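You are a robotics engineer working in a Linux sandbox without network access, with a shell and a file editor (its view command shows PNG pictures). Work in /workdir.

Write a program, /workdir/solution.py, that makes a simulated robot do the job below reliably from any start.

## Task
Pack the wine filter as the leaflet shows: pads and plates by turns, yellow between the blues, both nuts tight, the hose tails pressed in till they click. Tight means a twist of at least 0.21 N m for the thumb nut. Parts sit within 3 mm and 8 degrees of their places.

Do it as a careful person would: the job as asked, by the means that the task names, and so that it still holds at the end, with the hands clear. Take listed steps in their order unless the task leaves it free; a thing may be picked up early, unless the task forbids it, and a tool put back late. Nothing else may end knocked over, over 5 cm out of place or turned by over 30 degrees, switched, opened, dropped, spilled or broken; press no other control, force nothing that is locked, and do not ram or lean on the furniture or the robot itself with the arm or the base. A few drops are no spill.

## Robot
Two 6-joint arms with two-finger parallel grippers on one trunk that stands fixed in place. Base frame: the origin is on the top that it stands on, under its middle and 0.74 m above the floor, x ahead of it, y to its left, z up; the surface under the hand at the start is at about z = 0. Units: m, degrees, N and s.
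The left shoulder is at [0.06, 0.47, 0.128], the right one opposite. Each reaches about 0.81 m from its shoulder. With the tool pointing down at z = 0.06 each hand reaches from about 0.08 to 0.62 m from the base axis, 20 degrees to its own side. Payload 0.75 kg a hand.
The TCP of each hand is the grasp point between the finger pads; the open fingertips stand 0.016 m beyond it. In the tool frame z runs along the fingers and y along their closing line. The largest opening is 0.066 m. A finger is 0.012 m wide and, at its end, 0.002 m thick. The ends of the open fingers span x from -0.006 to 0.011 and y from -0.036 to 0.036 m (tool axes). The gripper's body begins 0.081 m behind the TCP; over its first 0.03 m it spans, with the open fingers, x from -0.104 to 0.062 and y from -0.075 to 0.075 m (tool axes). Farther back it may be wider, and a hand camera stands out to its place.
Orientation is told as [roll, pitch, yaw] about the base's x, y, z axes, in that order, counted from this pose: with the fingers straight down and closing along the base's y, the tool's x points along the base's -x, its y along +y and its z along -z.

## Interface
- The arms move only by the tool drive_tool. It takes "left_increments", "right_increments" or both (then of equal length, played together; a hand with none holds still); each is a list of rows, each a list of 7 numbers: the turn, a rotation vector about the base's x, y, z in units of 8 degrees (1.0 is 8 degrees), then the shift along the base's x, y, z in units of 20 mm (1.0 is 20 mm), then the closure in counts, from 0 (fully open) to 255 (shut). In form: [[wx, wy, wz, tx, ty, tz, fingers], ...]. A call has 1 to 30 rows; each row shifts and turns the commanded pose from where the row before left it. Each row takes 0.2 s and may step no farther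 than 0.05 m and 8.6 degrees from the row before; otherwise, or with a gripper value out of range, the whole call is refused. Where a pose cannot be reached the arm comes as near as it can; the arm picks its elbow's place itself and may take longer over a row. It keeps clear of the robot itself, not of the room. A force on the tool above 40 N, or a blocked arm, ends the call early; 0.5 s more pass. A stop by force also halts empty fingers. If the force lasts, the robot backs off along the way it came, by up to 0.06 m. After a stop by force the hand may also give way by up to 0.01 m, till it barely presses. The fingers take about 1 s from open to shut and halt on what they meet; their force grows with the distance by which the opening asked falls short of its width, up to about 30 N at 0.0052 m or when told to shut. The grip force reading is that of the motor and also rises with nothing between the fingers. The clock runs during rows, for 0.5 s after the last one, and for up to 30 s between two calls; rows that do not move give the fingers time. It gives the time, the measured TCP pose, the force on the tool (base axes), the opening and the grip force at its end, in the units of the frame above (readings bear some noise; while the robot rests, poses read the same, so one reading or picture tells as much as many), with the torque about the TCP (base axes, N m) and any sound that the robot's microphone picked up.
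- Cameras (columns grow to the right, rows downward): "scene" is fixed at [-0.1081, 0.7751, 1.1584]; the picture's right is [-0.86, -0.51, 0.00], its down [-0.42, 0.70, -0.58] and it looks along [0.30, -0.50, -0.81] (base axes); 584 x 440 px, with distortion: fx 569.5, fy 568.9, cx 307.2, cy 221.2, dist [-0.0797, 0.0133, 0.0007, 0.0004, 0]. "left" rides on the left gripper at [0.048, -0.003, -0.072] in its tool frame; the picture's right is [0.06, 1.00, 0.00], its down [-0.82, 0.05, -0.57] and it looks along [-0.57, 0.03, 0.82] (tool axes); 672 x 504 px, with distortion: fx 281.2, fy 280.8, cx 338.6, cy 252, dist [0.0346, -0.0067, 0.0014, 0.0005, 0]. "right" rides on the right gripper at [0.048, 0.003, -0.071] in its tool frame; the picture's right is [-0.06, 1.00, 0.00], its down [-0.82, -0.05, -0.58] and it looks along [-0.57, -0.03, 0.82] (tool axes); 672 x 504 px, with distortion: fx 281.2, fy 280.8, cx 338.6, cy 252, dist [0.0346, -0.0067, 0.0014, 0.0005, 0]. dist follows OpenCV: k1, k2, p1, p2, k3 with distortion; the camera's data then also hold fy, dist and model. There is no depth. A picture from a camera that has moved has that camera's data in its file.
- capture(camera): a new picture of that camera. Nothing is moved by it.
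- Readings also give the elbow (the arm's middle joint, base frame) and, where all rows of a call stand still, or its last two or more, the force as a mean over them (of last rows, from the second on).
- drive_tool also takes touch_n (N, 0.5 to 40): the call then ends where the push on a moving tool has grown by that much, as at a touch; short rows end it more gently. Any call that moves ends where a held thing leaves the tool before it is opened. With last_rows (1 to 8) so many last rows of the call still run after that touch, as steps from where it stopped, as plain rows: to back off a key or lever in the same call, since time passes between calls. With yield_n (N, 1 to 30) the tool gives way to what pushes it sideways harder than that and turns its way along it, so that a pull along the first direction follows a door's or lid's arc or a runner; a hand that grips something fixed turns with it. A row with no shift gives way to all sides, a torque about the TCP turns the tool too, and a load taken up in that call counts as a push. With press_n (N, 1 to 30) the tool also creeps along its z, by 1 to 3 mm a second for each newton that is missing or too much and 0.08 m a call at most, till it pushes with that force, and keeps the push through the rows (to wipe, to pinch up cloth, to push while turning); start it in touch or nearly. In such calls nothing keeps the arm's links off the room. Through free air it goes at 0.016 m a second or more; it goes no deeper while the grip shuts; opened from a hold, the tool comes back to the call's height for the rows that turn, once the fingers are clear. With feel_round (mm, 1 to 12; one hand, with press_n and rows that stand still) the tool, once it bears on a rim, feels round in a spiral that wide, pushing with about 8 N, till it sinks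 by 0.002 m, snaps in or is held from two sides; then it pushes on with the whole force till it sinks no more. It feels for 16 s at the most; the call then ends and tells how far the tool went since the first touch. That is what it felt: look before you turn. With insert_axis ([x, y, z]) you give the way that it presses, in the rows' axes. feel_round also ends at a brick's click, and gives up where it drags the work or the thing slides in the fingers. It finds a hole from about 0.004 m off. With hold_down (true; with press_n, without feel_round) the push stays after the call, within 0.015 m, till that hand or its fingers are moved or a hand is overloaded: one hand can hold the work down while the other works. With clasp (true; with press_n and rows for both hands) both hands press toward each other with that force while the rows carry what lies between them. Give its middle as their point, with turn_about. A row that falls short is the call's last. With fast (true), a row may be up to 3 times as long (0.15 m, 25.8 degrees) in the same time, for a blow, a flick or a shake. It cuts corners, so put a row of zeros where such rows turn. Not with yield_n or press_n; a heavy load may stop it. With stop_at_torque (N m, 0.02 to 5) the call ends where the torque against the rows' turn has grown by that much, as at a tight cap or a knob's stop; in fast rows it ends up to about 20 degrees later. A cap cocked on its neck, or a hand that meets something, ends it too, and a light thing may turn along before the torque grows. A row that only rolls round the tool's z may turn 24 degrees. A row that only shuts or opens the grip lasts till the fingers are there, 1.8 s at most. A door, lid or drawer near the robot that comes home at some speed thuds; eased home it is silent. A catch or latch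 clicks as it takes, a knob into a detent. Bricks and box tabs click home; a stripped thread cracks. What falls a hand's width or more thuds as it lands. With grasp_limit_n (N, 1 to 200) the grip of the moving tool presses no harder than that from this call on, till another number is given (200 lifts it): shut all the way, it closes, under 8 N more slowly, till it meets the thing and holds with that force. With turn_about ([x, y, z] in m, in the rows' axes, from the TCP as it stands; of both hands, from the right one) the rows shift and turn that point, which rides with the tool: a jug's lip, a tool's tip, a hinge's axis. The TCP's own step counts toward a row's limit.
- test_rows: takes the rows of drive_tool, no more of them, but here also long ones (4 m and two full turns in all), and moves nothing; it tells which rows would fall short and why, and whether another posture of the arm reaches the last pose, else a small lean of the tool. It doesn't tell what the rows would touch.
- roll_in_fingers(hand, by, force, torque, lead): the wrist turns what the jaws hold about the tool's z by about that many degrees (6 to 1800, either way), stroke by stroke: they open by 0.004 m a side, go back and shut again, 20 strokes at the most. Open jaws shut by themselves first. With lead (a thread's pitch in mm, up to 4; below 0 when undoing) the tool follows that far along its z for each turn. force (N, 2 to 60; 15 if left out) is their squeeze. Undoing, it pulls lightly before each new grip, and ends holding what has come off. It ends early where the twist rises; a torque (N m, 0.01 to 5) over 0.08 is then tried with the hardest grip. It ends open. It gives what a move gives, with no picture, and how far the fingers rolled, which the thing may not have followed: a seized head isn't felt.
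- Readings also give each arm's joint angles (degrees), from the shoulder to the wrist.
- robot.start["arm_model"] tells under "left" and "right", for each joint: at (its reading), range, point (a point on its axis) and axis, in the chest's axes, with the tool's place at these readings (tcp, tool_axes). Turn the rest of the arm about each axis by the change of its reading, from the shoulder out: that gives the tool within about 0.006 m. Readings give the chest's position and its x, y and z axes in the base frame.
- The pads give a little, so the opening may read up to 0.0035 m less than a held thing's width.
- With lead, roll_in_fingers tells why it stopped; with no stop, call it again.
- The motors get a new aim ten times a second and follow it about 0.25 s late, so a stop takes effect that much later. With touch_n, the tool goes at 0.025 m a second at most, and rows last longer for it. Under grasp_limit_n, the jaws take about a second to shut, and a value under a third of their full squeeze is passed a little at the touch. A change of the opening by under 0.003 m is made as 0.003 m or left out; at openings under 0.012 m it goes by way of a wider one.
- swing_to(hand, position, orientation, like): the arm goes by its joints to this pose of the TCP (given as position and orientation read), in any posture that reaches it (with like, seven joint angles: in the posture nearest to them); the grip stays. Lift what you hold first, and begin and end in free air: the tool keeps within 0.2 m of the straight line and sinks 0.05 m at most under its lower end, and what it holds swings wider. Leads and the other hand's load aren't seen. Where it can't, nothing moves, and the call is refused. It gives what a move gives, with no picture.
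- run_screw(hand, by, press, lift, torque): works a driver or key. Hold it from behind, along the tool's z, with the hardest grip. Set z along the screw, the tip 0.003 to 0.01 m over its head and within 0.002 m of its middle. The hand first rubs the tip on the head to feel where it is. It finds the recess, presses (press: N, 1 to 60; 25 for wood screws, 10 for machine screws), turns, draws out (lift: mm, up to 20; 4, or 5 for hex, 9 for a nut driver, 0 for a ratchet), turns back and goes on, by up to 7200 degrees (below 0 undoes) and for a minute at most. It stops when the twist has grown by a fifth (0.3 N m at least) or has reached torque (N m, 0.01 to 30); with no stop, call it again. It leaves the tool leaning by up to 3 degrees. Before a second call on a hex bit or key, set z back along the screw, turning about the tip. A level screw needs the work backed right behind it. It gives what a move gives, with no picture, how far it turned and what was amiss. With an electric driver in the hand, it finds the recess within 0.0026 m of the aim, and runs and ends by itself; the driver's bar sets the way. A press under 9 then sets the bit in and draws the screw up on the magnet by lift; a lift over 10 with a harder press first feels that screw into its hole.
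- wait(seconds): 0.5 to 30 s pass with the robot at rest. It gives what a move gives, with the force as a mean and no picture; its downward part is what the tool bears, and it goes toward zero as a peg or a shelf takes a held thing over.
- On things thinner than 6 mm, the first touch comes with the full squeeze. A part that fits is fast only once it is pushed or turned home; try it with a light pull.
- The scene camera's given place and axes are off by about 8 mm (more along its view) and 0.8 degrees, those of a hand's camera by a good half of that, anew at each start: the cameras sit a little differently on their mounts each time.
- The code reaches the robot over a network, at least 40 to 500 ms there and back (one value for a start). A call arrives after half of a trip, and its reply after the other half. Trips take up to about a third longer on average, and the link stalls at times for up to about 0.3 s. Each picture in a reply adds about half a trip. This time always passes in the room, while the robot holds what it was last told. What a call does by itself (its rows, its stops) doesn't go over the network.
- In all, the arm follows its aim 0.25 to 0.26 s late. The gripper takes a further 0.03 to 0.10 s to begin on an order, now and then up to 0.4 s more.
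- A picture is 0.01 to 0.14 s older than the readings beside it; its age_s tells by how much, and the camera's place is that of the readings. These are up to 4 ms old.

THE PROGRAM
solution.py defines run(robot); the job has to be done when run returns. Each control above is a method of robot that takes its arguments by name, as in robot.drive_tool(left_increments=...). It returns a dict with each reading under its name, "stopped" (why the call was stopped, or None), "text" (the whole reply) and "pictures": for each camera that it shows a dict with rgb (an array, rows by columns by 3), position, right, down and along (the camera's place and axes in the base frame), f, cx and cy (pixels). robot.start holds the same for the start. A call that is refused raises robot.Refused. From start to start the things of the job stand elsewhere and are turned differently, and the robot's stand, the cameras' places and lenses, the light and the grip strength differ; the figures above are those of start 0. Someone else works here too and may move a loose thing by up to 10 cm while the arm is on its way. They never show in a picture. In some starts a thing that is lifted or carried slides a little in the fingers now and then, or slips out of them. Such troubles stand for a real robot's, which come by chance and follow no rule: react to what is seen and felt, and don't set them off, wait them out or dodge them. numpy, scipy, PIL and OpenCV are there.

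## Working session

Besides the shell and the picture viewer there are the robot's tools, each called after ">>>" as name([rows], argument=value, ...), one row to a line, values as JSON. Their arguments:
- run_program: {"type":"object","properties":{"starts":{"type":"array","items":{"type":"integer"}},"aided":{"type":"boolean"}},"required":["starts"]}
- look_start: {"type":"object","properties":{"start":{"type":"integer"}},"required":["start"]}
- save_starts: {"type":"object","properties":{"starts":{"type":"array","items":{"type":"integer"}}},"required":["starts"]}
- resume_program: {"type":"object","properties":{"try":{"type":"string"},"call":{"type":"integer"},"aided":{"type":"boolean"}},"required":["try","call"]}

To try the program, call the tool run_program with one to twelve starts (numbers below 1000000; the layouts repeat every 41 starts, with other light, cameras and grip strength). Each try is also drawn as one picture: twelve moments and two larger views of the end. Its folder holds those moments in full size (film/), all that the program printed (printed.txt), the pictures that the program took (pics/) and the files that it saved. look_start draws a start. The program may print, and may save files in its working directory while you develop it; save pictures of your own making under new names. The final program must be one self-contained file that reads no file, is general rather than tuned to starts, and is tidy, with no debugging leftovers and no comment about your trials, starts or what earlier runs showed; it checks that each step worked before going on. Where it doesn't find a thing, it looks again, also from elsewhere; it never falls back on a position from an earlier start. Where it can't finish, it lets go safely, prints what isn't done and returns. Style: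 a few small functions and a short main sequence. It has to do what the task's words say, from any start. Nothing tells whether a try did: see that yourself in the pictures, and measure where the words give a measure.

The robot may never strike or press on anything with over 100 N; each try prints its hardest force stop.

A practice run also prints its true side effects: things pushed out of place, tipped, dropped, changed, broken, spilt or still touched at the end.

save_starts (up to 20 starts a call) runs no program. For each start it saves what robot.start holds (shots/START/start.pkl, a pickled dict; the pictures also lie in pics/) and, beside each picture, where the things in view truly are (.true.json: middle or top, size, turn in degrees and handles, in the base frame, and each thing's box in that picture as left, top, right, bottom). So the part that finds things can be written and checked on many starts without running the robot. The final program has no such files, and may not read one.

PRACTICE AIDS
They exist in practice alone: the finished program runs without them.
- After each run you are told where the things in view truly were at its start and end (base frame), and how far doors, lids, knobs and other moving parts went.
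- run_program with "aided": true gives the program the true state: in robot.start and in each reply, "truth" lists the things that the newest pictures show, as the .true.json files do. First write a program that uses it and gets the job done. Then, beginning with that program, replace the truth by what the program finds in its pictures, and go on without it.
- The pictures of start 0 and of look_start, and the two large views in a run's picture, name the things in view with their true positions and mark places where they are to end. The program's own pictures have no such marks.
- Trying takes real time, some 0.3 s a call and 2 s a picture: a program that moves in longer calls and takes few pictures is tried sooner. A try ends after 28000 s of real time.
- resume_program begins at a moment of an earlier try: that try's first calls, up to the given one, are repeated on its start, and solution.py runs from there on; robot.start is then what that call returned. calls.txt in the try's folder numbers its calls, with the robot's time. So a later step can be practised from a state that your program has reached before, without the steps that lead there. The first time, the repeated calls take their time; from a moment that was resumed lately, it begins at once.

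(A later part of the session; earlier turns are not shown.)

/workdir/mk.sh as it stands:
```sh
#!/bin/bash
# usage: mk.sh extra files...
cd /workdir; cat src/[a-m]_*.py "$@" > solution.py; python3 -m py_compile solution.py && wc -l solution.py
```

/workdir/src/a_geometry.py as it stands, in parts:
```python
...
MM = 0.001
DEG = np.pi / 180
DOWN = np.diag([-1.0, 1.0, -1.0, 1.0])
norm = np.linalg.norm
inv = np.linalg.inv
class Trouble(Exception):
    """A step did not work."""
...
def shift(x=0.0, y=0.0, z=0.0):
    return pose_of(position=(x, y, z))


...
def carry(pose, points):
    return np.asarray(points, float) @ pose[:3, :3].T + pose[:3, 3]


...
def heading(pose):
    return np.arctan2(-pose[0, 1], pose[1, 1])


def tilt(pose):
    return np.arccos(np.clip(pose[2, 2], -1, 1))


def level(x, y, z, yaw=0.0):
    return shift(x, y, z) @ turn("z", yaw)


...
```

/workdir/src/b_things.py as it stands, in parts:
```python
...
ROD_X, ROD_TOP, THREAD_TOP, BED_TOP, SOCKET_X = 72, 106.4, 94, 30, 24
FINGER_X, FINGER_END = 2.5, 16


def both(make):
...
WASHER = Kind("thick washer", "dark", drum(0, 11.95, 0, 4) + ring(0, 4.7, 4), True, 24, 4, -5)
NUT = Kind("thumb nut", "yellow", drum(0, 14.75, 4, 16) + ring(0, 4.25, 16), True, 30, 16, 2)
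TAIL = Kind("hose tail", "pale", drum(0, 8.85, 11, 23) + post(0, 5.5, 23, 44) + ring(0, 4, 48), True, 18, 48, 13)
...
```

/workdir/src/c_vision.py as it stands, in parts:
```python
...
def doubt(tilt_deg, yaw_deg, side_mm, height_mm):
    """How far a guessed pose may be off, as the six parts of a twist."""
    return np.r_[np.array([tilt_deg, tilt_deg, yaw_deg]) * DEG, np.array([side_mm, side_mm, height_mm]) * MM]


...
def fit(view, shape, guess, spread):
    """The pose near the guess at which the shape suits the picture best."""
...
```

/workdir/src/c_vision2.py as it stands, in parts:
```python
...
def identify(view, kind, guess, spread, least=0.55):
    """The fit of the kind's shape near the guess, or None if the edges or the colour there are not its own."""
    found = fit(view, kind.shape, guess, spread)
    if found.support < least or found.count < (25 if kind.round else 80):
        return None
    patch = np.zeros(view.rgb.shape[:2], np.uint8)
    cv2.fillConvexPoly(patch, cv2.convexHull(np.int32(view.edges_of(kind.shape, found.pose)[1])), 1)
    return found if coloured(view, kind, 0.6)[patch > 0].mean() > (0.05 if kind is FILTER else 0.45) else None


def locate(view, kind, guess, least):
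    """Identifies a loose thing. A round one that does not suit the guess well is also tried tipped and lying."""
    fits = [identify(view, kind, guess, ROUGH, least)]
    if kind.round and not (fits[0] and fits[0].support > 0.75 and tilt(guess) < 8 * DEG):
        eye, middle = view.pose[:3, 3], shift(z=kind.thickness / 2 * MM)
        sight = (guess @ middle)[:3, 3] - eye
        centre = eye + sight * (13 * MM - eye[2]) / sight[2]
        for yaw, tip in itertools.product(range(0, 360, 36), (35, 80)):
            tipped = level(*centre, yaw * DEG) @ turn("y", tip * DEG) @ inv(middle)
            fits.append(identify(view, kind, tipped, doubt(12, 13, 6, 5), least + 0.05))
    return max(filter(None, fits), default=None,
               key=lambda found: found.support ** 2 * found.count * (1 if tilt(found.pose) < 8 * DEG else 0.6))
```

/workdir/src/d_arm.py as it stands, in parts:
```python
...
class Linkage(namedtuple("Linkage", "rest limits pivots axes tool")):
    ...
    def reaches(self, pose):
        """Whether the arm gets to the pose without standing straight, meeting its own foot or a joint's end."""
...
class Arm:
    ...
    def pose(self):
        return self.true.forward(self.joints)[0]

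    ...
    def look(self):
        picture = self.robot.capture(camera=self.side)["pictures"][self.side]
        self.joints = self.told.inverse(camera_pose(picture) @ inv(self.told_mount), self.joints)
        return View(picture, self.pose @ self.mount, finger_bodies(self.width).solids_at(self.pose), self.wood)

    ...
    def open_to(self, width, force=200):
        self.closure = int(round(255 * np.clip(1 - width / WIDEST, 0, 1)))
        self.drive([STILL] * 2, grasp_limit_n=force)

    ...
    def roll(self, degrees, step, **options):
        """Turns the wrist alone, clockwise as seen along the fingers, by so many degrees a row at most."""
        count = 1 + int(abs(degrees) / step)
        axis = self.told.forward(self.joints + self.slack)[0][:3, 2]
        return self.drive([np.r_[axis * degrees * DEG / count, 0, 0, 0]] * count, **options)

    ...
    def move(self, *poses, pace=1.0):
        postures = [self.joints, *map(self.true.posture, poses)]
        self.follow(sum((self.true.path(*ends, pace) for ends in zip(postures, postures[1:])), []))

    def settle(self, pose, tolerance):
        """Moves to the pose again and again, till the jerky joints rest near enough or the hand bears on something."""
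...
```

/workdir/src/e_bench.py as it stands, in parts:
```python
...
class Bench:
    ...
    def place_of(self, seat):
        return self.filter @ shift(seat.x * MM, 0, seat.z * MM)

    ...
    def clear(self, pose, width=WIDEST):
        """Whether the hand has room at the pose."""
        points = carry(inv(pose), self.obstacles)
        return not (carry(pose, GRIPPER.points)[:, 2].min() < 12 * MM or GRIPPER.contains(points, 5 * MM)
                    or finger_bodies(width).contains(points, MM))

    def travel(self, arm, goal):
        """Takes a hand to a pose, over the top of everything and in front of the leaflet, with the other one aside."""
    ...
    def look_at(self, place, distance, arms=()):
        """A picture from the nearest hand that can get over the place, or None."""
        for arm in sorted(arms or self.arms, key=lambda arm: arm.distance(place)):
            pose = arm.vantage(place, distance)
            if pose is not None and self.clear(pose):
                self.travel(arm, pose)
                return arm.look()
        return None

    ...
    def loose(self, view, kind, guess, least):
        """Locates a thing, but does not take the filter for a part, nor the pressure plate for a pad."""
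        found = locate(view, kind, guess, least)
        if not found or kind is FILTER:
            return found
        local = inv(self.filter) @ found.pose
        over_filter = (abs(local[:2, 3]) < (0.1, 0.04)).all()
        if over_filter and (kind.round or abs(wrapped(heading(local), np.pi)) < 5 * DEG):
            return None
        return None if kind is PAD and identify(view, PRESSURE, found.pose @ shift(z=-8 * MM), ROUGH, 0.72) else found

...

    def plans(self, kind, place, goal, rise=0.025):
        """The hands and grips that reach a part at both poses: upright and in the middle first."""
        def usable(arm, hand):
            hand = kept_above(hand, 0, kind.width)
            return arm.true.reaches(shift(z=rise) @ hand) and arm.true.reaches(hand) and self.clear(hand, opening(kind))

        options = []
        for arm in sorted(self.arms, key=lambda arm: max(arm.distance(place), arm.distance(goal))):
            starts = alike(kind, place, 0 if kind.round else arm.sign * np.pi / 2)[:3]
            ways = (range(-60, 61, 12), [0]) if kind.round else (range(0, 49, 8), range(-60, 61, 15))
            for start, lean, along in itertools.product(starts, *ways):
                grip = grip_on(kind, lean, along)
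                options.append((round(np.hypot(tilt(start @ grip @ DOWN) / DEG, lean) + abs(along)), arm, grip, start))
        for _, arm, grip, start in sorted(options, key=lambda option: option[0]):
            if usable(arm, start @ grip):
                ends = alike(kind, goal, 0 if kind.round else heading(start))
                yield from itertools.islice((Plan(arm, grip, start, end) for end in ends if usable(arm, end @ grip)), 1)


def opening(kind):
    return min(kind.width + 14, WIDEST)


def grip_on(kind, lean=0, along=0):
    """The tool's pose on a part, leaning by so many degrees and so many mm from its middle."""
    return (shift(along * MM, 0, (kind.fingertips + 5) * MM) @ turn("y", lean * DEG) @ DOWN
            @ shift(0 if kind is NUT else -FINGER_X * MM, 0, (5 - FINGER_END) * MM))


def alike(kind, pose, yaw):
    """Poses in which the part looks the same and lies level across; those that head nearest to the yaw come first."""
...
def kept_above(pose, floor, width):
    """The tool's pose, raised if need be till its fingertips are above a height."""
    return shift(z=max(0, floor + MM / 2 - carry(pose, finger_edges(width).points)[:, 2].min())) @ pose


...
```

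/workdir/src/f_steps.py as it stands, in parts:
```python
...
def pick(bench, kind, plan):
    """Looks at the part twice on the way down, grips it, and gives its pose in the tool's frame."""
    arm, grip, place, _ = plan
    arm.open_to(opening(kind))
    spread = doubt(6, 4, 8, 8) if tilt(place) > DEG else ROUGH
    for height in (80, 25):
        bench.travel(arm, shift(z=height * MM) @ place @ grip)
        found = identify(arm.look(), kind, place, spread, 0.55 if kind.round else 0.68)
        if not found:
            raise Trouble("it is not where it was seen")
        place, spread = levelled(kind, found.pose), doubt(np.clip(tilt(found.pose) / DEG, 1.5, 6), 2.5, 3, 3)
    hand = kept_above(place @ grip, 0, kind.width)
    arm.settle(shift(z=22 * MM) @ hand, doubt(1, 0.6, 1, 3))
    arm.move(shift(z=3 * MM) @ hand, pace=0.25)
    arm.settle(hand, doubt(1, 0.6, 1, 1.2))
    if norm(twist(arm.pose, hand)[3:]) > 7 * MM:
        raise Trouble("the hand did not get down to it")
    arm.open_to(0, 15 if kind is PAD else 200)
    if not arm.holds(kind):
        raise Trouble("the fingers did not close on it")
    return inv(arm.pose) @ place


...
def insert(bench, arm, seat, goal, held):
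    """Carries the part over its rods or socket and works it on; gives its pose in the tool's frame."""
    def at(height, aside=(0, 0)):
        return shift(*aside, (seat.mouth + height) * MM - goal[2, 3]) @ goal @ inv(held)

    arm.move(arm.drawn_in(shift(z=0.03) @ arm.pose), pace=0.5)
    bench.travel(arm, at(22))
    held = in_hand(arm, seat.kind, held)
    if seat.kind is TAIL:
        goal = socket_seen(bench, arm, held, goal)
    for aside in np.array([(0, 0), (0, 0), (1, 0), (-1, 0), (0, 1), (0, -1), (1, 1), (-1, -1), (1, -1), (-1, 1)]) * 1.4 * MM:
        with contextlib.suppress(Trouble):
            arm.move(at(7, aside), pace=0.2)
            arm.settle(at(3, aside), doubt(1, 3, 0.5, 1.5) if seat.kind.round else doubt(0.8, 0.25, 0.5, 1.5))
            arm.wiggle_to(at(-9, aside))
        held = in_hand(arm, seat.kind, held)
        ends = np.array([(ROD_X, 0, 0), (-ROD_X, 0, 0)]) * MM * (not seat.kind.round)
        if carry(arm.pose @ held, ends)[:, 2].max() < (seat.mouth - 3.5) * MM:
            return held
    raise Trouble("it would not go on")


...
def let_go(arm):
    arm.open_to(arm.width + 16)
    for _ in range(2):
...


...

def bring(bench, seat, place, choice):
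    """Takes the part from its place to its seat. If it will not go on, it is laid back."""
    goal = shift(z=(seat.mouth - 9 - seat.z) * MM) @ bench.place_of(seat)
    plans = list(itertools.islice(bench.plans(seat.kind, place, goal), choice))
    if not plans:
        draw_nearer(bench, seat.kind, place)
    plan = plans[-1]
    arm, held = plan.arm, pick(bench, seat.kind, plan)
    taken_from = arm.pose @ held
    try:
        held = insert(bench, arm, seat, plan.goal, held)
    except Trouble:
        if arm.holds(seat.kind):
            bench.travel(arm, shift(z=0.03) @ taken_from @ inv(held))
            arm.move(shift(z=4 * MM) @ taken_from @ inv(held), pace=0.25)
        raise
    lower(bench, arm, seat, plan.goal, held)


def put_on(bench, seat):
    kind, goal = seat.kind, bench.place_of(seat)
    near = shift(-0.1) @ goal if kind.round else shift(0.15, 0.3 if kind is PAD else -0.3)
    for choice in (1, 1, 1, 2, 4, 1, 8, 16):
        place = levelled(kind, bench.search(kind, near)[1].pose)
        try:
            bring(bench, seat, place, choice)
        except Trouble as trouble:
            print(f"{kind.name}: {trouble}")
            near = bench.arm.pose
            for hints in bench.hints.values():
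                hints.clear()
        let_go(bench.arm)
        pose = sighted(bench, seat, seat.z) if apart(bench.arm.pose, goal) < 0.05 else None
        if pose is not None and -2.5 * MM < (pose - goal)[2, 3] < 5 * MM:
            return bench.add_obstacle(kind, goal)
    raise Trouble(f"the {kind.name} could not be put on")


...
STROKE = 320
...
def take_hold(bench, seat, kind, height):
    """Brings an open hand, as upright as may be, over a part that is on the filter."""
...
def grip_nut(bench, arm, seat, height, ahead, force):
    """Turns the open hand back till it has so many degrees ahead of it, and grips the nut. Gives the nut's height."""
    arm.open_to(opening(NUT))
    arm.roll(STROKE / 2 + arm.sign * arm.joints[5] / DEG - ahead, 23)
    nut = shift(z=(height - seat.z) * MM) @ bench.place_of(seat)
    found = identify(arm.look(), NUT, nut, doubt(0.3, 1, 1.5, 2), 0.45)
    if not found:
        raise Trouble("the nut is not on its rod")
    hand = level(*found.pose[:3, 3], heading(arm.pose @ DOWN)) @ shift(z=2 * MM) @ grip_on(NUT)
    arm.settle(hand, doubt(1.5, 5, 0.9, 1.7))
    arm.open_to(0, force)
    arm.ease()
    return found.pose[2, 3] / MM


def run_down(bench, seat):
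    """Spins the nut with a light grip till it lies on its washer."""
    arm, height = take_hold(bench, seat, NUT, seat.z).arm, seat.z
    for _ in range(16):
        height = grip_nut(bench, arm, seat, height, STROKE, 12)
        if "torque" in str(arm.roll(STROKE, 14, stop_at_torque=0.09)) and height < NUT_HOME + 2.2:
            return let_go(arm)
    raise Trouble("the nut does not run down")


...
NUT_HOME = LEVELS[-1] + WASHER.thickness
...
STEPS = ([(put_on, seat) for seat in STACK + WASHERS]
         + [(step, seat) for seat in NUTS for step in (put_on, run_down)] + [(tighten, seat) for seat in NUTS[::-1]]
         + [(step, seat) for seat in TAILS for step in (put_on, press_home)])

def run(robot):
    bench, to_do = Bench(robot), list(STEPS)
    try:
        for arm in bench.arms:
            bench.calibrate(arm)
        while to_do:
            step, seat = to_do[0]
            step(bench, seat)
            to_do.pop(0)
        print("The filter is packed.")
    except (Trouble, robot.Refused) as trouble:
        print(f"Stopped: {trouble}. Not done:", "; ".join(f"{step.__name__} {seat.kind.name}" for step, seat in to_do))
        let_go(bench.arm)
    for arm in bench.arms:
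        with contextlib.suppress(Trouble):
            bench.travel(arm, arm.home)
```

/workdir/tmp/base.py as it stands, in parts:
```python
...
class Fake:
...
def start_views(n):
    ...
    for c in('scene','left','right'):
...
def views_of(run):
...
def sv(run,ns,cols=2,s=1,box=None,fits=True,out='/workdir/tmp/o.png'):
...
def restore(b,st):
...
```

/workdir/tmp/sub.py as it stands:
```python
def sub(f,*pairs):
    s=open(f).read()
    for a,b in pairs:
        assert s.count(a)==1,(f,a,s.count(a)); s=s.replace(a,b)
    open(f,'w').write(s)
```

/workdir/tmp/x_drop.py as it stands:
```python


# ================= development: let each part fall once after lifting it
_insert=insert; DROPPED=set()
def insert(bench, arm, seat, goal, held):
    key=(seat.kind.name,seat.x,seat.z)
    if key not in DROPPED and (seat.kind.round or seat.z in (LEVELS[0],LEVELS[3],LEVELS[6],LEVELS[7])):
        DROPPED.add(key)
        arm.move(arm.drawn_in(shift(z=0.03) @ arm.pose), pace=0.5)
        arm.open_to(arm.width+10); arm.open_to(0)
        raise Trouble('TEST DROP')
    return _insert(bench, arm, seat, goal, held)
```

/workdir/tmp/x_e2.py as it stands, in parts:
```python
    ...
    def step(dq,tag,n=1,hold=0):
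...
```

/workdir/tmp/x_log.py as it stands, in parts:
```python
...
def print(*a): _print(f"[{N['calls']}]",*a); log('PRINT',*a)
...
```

```bash
cd /workdir && export OMP_NUM_THREADS=1 && cp -r src /tmp/src_bak_031 && cat > tmp/e31.py <<'E'
exec(open('tmp/sub.py').read())
sub('src/c_vision2.py',
('''    found = fit(view, kind.shape, guess, spread)
    if found.support < least or found.count < (25 if kind.round else 80):
        return None
''','''    found = fit(view, kind.shape, guess, spread)
    sight = carry(inv(found.pose), view.pose[:3, 3])
    mere_line = kind is WASHER and sight[2] < 0.5 * norm(sight)
    if found.support < least or found.count < (25 if kind.round else 80) or mere_line:
        return None
'''),
('''            fits.append(identify(view, kind, tipped, doubt(12, 13, 6, 5), least + 0.05))
''','''            found = identify(view, kind, tipped, doubt(12, 13, 6, 5), least + 0.05)
            fits += [found] if found and found.count > 50 else []
'''))
sub('src/e_bench.py',
('''                self.travel(arm, pose)
                return arm.look()
''','''                with contextlib.suppress(Trouble):
                    self.travel(arm, pose)
                return arm.look()
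'''),
('''        """Locates a thing, but does not take the filter for a part, nor the pressure plate for a pad."""
        found = locate(view, kind, guess, least)
''','''        """Locates a thing, but takes neither the leaflet nor the filter for a part, nor the pressure plate for a pad."""
        on_leaflet = kind.round and (guess - self.filter)[0, 3] > 0.11
        found = None if on_leaflet else locate(view, kind, guess, least)
'''),
('''    def plans(self, kind, place, goal, rise=0.025):''','''    def plans(self, kind, place, goal, yaw=0, rise=0.025):'''),
('''alike(kind, place, 0 if kind.round else arm.sign * np.pi / 2)[:3]''','''alike(kind, place, yaw if kind.round else arm.sign * np.pi / 2)[:3]'''))
sub('src/f_steps.py',
('''    hand = kept_above(place @ grip, 0, kind.width)
''','''    lowest = min(carry(place, kind.shape.points)[:, 2].min(), place[2, 3])
    hand = kept_above(place @ grip, lowest if 0 < lowest < ON_RIBS * MM else 0, kind.width)
'''),
('''def bring(bench, seat, place, choice):''','''def bring(bench, seat, place, choice, yaw):'''),
('''bench.plans(seat.kind, place, goal), choice))''','''bench.plans(seat.kind, place, goal, yaw * DEG), choice))'''),
('''    for choice in (1, 1, 1, 2, 4, 1, 8, 16):
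''','''    for choice, yaw in ((1, 0), (1, 0), (1, 60), (2, -60), (4, 0), (1, 30), (8, -30), (16, 90)):
'''),
('''            bring(bench, seat, place, choice)''','''            bring(bench, seat, place, choice, yaw)'''),
('''    arm.open_to(opening(NUT))
    arm.roll(STROKE / 2 + arm.sign * arm.joints[5] / DEG - ahead, 23)
    nut = shift(z=(height - seat.z) * MM) @ bench.place_of(seat)
    found = identify(arm.look(), NUT, nut, doubt(0.3, 1, 1.5, 2), 0.45)
    if not found:
        raise Trouble("the nut is not on its rod")
    hand = level(*found.pose[:3, 3], heading(arm.pose @ DOWN)) @ shift(z=2 * MM) @ grip_on(NUT)
    arm.settle(hand, doubt(1.5, 5, 0.9, 1.7))
''','''    def over(nut, rise):
        return level(*nut[:3, 3], heading(arm.pose @ DOWN)) @ shift(z=rise * MM) @ grip_on(NUT)

    nut = shift(z=(height - seat.z) * MM) @ bench.place_of(seat)
    arm.open_to(opening(NUT))
    arm.move(over(nut, 5), pace=0.4)
    arm.roll(STROKE / 2 + arm.sign * arm.joints[5] / DEG - ahead, 23)
    found = identify(arm.look(), NUT, nut, doubt(0.3, 1, 1.5, 2), 0.45)
    if not found:
        raise Trouble("the nut is not on its rod")
    arm.settle(over(found.pose, 2), doubt(1.5, 5, 0.9, 1.7))
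'''),
)
sub('src/b_things.py',('''FINGER_X, FINGER_END = 2.5, 16
''','''FINGER_X, FINGER_END = 2.5, 16
ON_RIBS = 12  # A part that lies higher than this rests on ribs, with room for the fingertips below it.
'''))
E
python3 tmp/e31.py; grep -n "pick " runs/028_start4129/log.txt | cut -c1-110 | head -30; grep -n "grip_nut" runs/028_start4129/log.txt | cut -c1-130 | head -30
```

```text
23:  38     85   v16 pick pad (180.4 298.4 16.5 h110 t0.5) d [-0.1 0.5 0.1 | 0.4 0.2 0.1] s0.95 n133
24:  40     87   v17 pick pad (180.5 298.6 16.2 h110 t0.1) d [0.1 0.0 0.0 | 0.1 0.2 -0.3] s0.95 n131
37:  63    135   v23 pick plate (224.4 -272.2 16.7 h-73 t0.1) d [0.1 -0.0 0.1 | -0.1 -0.1 -0.3] s0.97 n135
38:  65    137   v24 pick plate (224.3 -271.9 16.6 h-73 t0.2) d [0.2 -0.1 -0.0 | -0.1 0.3 -0.1] s0.97 n130
51:  85    183   v28 pick pad (98.9 268.3 15.8 h110 t0.5) d [-2.0 1.7 -0.4 | 0.3 -2.5 0.8] s0.96 n130
52:  87    185   v29 pick pad (99.1 268.4 15.7 h110 t0.2) d [0.2 0.0 0.0 | 0.2 0.1 -0.1] s0.95 n131
64: 115    250   v35 pick plate (391.1 -222.2 15.7 h-73 t0.2) d [0.0 -0.2 -0.3 | -0.2 0.9 -0.7] s0.99 n135
65: 117    251   v36 pick plate (390.7 -221.9 15.8 h-73 t0.2) d [-0.1 -0.2 0.1 | -0.4 0.3 0.1] s0.99 n133
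80: 141    295   v41 pick pad (261.9 328.7 16.8 h110 t0.2) d [-0.1 -0.1 0.1 | 0.2 0.7 -0.0] s0.95 n132
81: 143    297   v42 pick pad (262.0 328.9 16.4 h110 t0.1) d [-0.0 -0.1 -0.0 | 0.2 0.2 -0.3] s0.97 n132
93: 167    339   v46 pick plate (307.8 -247.4 16.2 h-73 t0.1) d [0.0 0.1 0.2 | 0.0 0.5 -0.3] s0.97 n133
94: 169    341   v47 pick plate (307.7 -246.9 16.1 h-73 t0.1) d [0.1 -0.1 0.1 | -0.1 0.5 -0.1] s0.98 n131
109: 190    382   v52 pick pad (343.8 358.9 17.0 h110 t0.1) d [-0.1 -0.0 0.0 | 0.4 0.3 -0.2] s0.96 n134
110: 192    384   v53 pick pad (343.8 359.0 17.0 h110 t0.2) d [0.0 -0.2 0.0 | 0.1 0.2 0.0] s0.98 n134
123: 219    433   v58 pick plate (474.2 -197.2 15.1 h-73 t0.3) d [-0.2 -0.3 0.0 | 0.3 0.6 -0.6] s0.91 n282
124: 221    434   v59 pick plate (473.8 -196.7 15.6 h-73 t0.3) d [-0.1 -0.3 -0.0 | -0.4 0.5 0.5] s0.87 n266
138: 251    486   v64 pick washer (143.7 81.3 13.5 h20 t22.3) d [-2.0 0.9 -0.3 | 0.2 -0.0 -0.3] s0.65 n54
139: 253    488   v65 pick washer (143.9 81.9 13.7 h20 t22.3) d [0.9 0.2 0.1 | 0.3 0.6 0.2] s0.64 n52
147: 269    515   v68 pick washer (142.4 81.3 14.1 h-0 t1.0) d [-0.3 -0.9 -0.0 | 0.2 0.3 2.8] s0.74 n62
148: 271    517   v69 pick washer (142.1 81.6 15.3 h-0 t0.2) d [-0.1 -0.1 0.0 | -0.2 0.3 1.2] s0.80 n67
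161: 293    556   v74 pick washer (164.8 -68.7 16.8 h-17 t24.4) d [0.6 -1.6 0.2 | -0.5 -0.1 0.5] s0.78 n65
162: 295    558   v75 pick washer (165.1 -68.4 16.4 h-17 t24.4) d [0.8 -0.2 0.1 | 0.3 0.3 -0.4] s0.59 n47
170: 311    584   v78 pick washer (165.6 -67.6 17.1 h0 t0.4) d [-0.2 -0.3 0.0 | -0.8 0.9 3.0] s0.74 n63
171: 313    586   v79 pick washer (165.0 -67.1 17.5 h0 t0.2) d [-0.1 0.1 0.0 | -0.5 0.5 0.3] s0.89 n74
183: 337    625   v83 pick nut (133.7 138.2 7.3 h-0 t0.8) d [0.7 -0.4 -0.0 | -0.3 -1.8 -0.5] s0.85 n82
184: 339    627   v84 pick nut (133.8 138.3 7.6 h-0 t0.2) d [-0.1 -0.2 -0.0 | 0.1 0.1 0.3] s0.81 n79
220: 425    798   v95 pick nut (172.6 -126.3 9.3 h0 t1.3) d [-1.3 -0.2 0.0 | -0.6 0.6 0.5] s0.87 n84
221: 427    799   v96 pick nut (172.3 -125.7 9.6 h0 t0.3) d [-0.3 0.1 0.0 | -0.2 0.4 0.3] s0.81 n78
290: 561   1025   v109 pick tail (149.6 29.0 10.0 h-0 t0.4) d [0.0 -0.4 -0.0 | -0.5 -0.4 -1.4] s0.82 n77
291: 563   1027   v110 pick tail (149.3 29.0 9.7 h-0 t0.2) d [0.0 -0.2 0.0 | -0.1 0.0 -0.4] s0.86 n80
195: 362    658   v88 grip_nut nut (286.2 89.4 93.7 h102 t0.0) d [0.0 -0.0 0.0 | -0.2 0.1 -0.3] s0.82 n80
198: 370    676   v89 grip_nut nut (286.1 89.3 92.4 h102 t0.0) d [0.0 0.0 -0.0 | -0.3 0.1 -1.3] s0.77 n75
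201: 378    695   v90 grip_nut nut (286.3 89.4 91.4 h102 t0.0) d [0.0 0.0 -0.0 | -0.1 0.1 -1.0] s0.76 n74
204: 386    711   v91 grip_nut nut (286.3 89.2 90.4 h102 t0.0) d [-0.0 -0.0 0.0 | -0.1 -0.1 -1.0] s0.78 n76
207: 394    730   v92 grip_nut nut (286.2 89.3 89.4 h102 t0.0) d [-0.0 0.0 -0.0 | -0.2 0.1 -1.0] s0.75 n74
210: 402    749   v93 grip_nut nut (286.4 89.3 88.3 h102 t0.0) d [0.0 -0.0 0.0 | -0.0 0.1 -1.1] s0.71 n69
213: 412    772   v94 grip_nut nut (286.3 89.4 86.8 h102 t0.0) d [0.0 -0.0 -0.0 | -0.1 0.2 -1.5] s0.71 n70
232: 450    832   v100 grip_nut nut (316.6 -51.5 93.6 h102 t0.0) d [-0.0 0.0 0.0 | -0.0 0.0 -0.4] s0.83 n80
235: 459    850   v101 grip_nut nut (316.5 -51.4 92.8 h102 t0.0) d [0.0 -0.0 -0.0 | -0.1 0.2 -0.9] s0.74 n72
238: 468    870   v102 grip_nut nut (316.7 -51.4 91.9 h102 t0.0) d [-0.0 0.0 -0.0 | 0.1 0.1 -0.9] s0.76 n74
241: 476    886   v103 grip_nut nut (316.7 -51.5 90.8 h102 t0.0) d [0.0 0.0 0.0 | 0.1 0.0 -1.0] s0.74 n73
244: 484    904   v104 grip_nut nut (316.8 -51.2 90.0 h102 t0.0) d [0.0 -0.0 0.0 | 0.2 0.4 -0.8] s0.72 n70
247: 493    922   v105 grip_nut nut (316.4 -51.1 88.5 h102 t0.0) d [0.0 -0.0 -0.0 | -0.2 0.4 -1.5] s0.67 n65
250: 501    939   v106 grip_nut nut (316.4 -51.3 87.3 h102 t0.0) d [0.0 -0.0 0.0 | -0.3 0.3 -1.2] s0.68 n66
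256: 515    960   v107 grip_nut nut (316.4 -51.1 86.2 h102 t0.0) d [-0.0 0.0 0.0 | -0.2 0.5 0.2] s0.73 n70
271: 538    993   v108 grip_nut nut (285.8 89.1 85.9 h102 t0.0) d [-0.0 -0.0 0.0 | -0.6 -0.2 -0.1] s0.75 n73
```

```bash
cd /workdir && export OMP_NUM_THREADS=1 && cat > tmp/e32.py <<'E'
exec(open('tmp/sub.py').read())
sub('src/f_steps.py',
('''    arm, height = take_hold(bench, seat, NUT, seat.z).arm, seat.z
''','''    arm, height = take_hold(bench, seat, NUT, seat.z).arm, (NUT_HOME + THREAD_TOP) / 2
'''),
('''NUT, nut, doubt(0.3, 1, 1.5, 2), 0.45)''','''NUT, nut, doubt(0.3, 1, 1.5, 2.5), 0.45)'''),
('''def run(robot):''','''def persist(bench, step, seat):
    """Does a step. Turning and pressing are begun anew if they are cut short; putting on has its own second tries."""
    for _ in range(0 if step is put_on else 2):
        try:
            return step(bench, seat)
        except Trouble as trouble:
            print(f"{seat.kind.name}: {trouble}")
            let_go(bench.arm)
    return step(bench, seat)


def run(robot):'''),
('''            step, seat = to_do[0]
            step(bench, seat)
''','''            persist(bench, *to_do[0])
'''))
E
python3 tmp/e32.py; cat tmp/an25.py; cat > tmp/an31.py <<'E'
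exec(open('tmp/base.py').read())
V,F,S=views_of('031_start42')
_,_,St=start_views(1)
b=Bench(Fake(St)); restore(b,S[-1][1]); print(S[-1][1]['step'],b.filter[:2,3],heading(b.filter)/DEG)
place=F[146][-1]['fit']; seat=STEPS[S[-1][1]['step']][1]
goal = shift(z=(seat.mouth - 9 - seat.z) * MM) @ b.place_of(seat)
kind=TAIL
def us(arm,hand):
    hand = kept_above(hand, 0, kind.width)
    return int(arm.true.reaches(shift(z=.025) @ hand) and arm.true.reaches(hand))+2*int(b.clear(hand, opening(kind)))
for arm in b.arms:
  for lean in range(-96,97,12):
    g=grip_on(kind,lean)
    print(arm.side,f'{lean:4d}',[(round(tilt(s@g@DOWN)/DEG),us(arm,s@g)) for s in alike(kind,place,0)],''.join(str(us(arm,level(*goal[:3,3],y*DEG)@g)) for y in range(-180,180,15)))
sv('031_start42',[145,146],2)
E
python3 tmp/an31.py
```

```text
exec(open('tmp/base.py').read())
for run in sorted(glob.glob('runs/02[58]_*'))[int(sys.argv[1])::2]:
    run=os.path.basename(run); n=int(run.split('start')[1])%41
    V,F,S=views_of(run); st=[s for c,s in S if s['step']==10][0]
    _,th,S0=start_views(n); b=Bench(Fake(S0)); restore(b,st)
    w=[t for t in th if 'washer' in t['name']]
    if len(w)<2: continue
    a,c=(np.array(t['centre'][:2]) for t in w[:2]); u=(a-c)/norm(a-c); m=(a+c)/2; v=np.array([u[1],-u[0]])
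    o=[]; t0=time.time()
    for e,seat in((1,NUTS[0]),(-1,NUTS[1])):
        e*=np.sign(u[1])
        goal=shift(z=(seat.mouth-9-seat.z)*MM)@b.place_of(seat)
        for d in (v,-v,e*u):
            p=m+e*u*0.134+d*0.025
            pose=level(*p,0.005,np.arctan2(d[1],d[0]))@turn('y',45*DEG)
            pl=next(b.plans(NUT,pose,goal),None)
            o.append('   NONE    ' if not pl else f"{pl.arm.side[0]}{round(np.arctan2(-pl.grip[0,2],-pl.grip[2,2])/DEG)}/{heading(pl.place)/DEG:.0f}/{heading(pl.goal)/DEG:.0f}")
    print(n,*[f'{x:>12}' for x in o],round(time.time()-t0))
18 [0.34 0.09] 79.18673831630429
left  -96 [(6, 1), (174, 0)] 201111100013311000000002
left  -84 [(6, 1), (174, 0)] 201111110033311000000002
left  -72 [(18, 1), (162, 0)] 201111110133311100000002
left  -60 [(30, 1), (150, 0)] 201111110133311100000002
left  -48 [(42, 0), (138, 0)] 211113310133311122220002
left  -36 [(54, 0), (126, 0)] 211113311133311332222022
left  -24 [(66, 0), (114, 0)] 311333333133333333222223
left  -12 [(78, 0), (102, 0)] 333333333333333333332233
left    0 [(90, 0), (90, 0)] 333333333333333333332233
left   12 [(102, 0), (78, 0)] 333333333333313333332033
left   24 [(114, 0), (66, 0)] 313333222023311133330133
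left   36 [(126, 0), (54, 0)] 311332220002211113310133
left   48 [(138, 0), (42, 0)] 311102200002211113310123
left   60 [(150, 0), (30, 0)] 211100000002201111111022
left   72 [(162, 0), (18, 0)] 211100000002201111111122
left   84 [(174, 0), (6, 0)] 011000000000001111110111
left   96 [(174, 0), (6, 0)] 111000000000001111110111
right  -96 [(6, 1), (174, 0)] 200000000002311100111002
right  -84 [(6, 1), (174, 0)] 200000000022311100111002
right  -72 [(18, 1), (162, 0)] 200000000022311100111102
right  -60 [(30, 1), (150, 0)] 200000000022311100111102
right  -48 [(42, 1), (138, 0)] 200002200022311133331002
right  -36 [(54, 1), (126, 0)] 200002200022311333333022
right  -24 [(66, 1), (114, 0)] 200222222022233333332222
right  -12 [(78, 1), (102, 1)] 222222222222222222222222
right    0 [(90, 1), (90, 1)] 222222222222222222222222
right   12 [(102, 1), (78, 1)] 222222222222202222222022
right   24 [(114, 0), (66, 1)] 213323332022200022220022
right   36 [(126, 0), (54, 1)] 311323331002200002200022
right   48 [(138, 0), (42, 1)] 311103311002200002200022
right   60 [(150, 0), (30, 1)] 310001111102200000000022
right   72 [(162, 0), (18, 1)] 200001111102200000000022
right   84 [(174, 0), (6, 1)] 001101111000000000000000
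right   96 [(174, 0), (6, 1)] 011101111000000000000000
```

View /workdir/tmp/o.png

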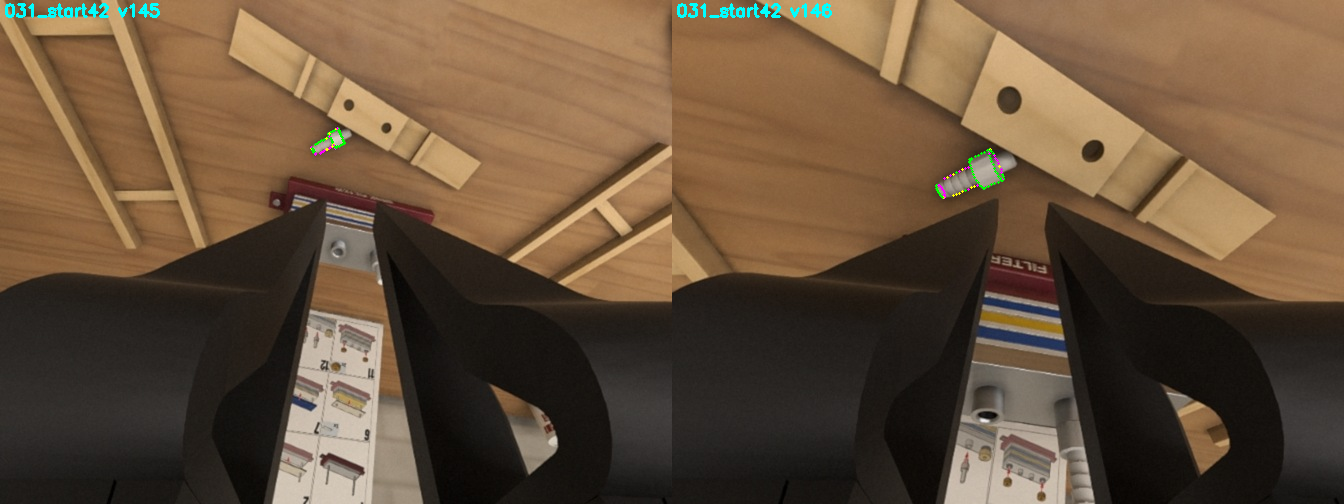

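```bash
cd /workdir && export OMP_NUM_THREADS=1 && sed -i 's/(range(-60, 61, 12), \[0\])/(range(-84, 85, 12), [0])/' src/e_bench.py && grep -n "range(-84" src/e_bench.py && ./mk.sh tmp/x_log.py tmp/x_drop.py
```

```text
117:            ways = (range(-84, 85, 12), [0]) if kind.round else (range(0, 49, 8), range(-60, 61, 15))
1179 solution.py
```

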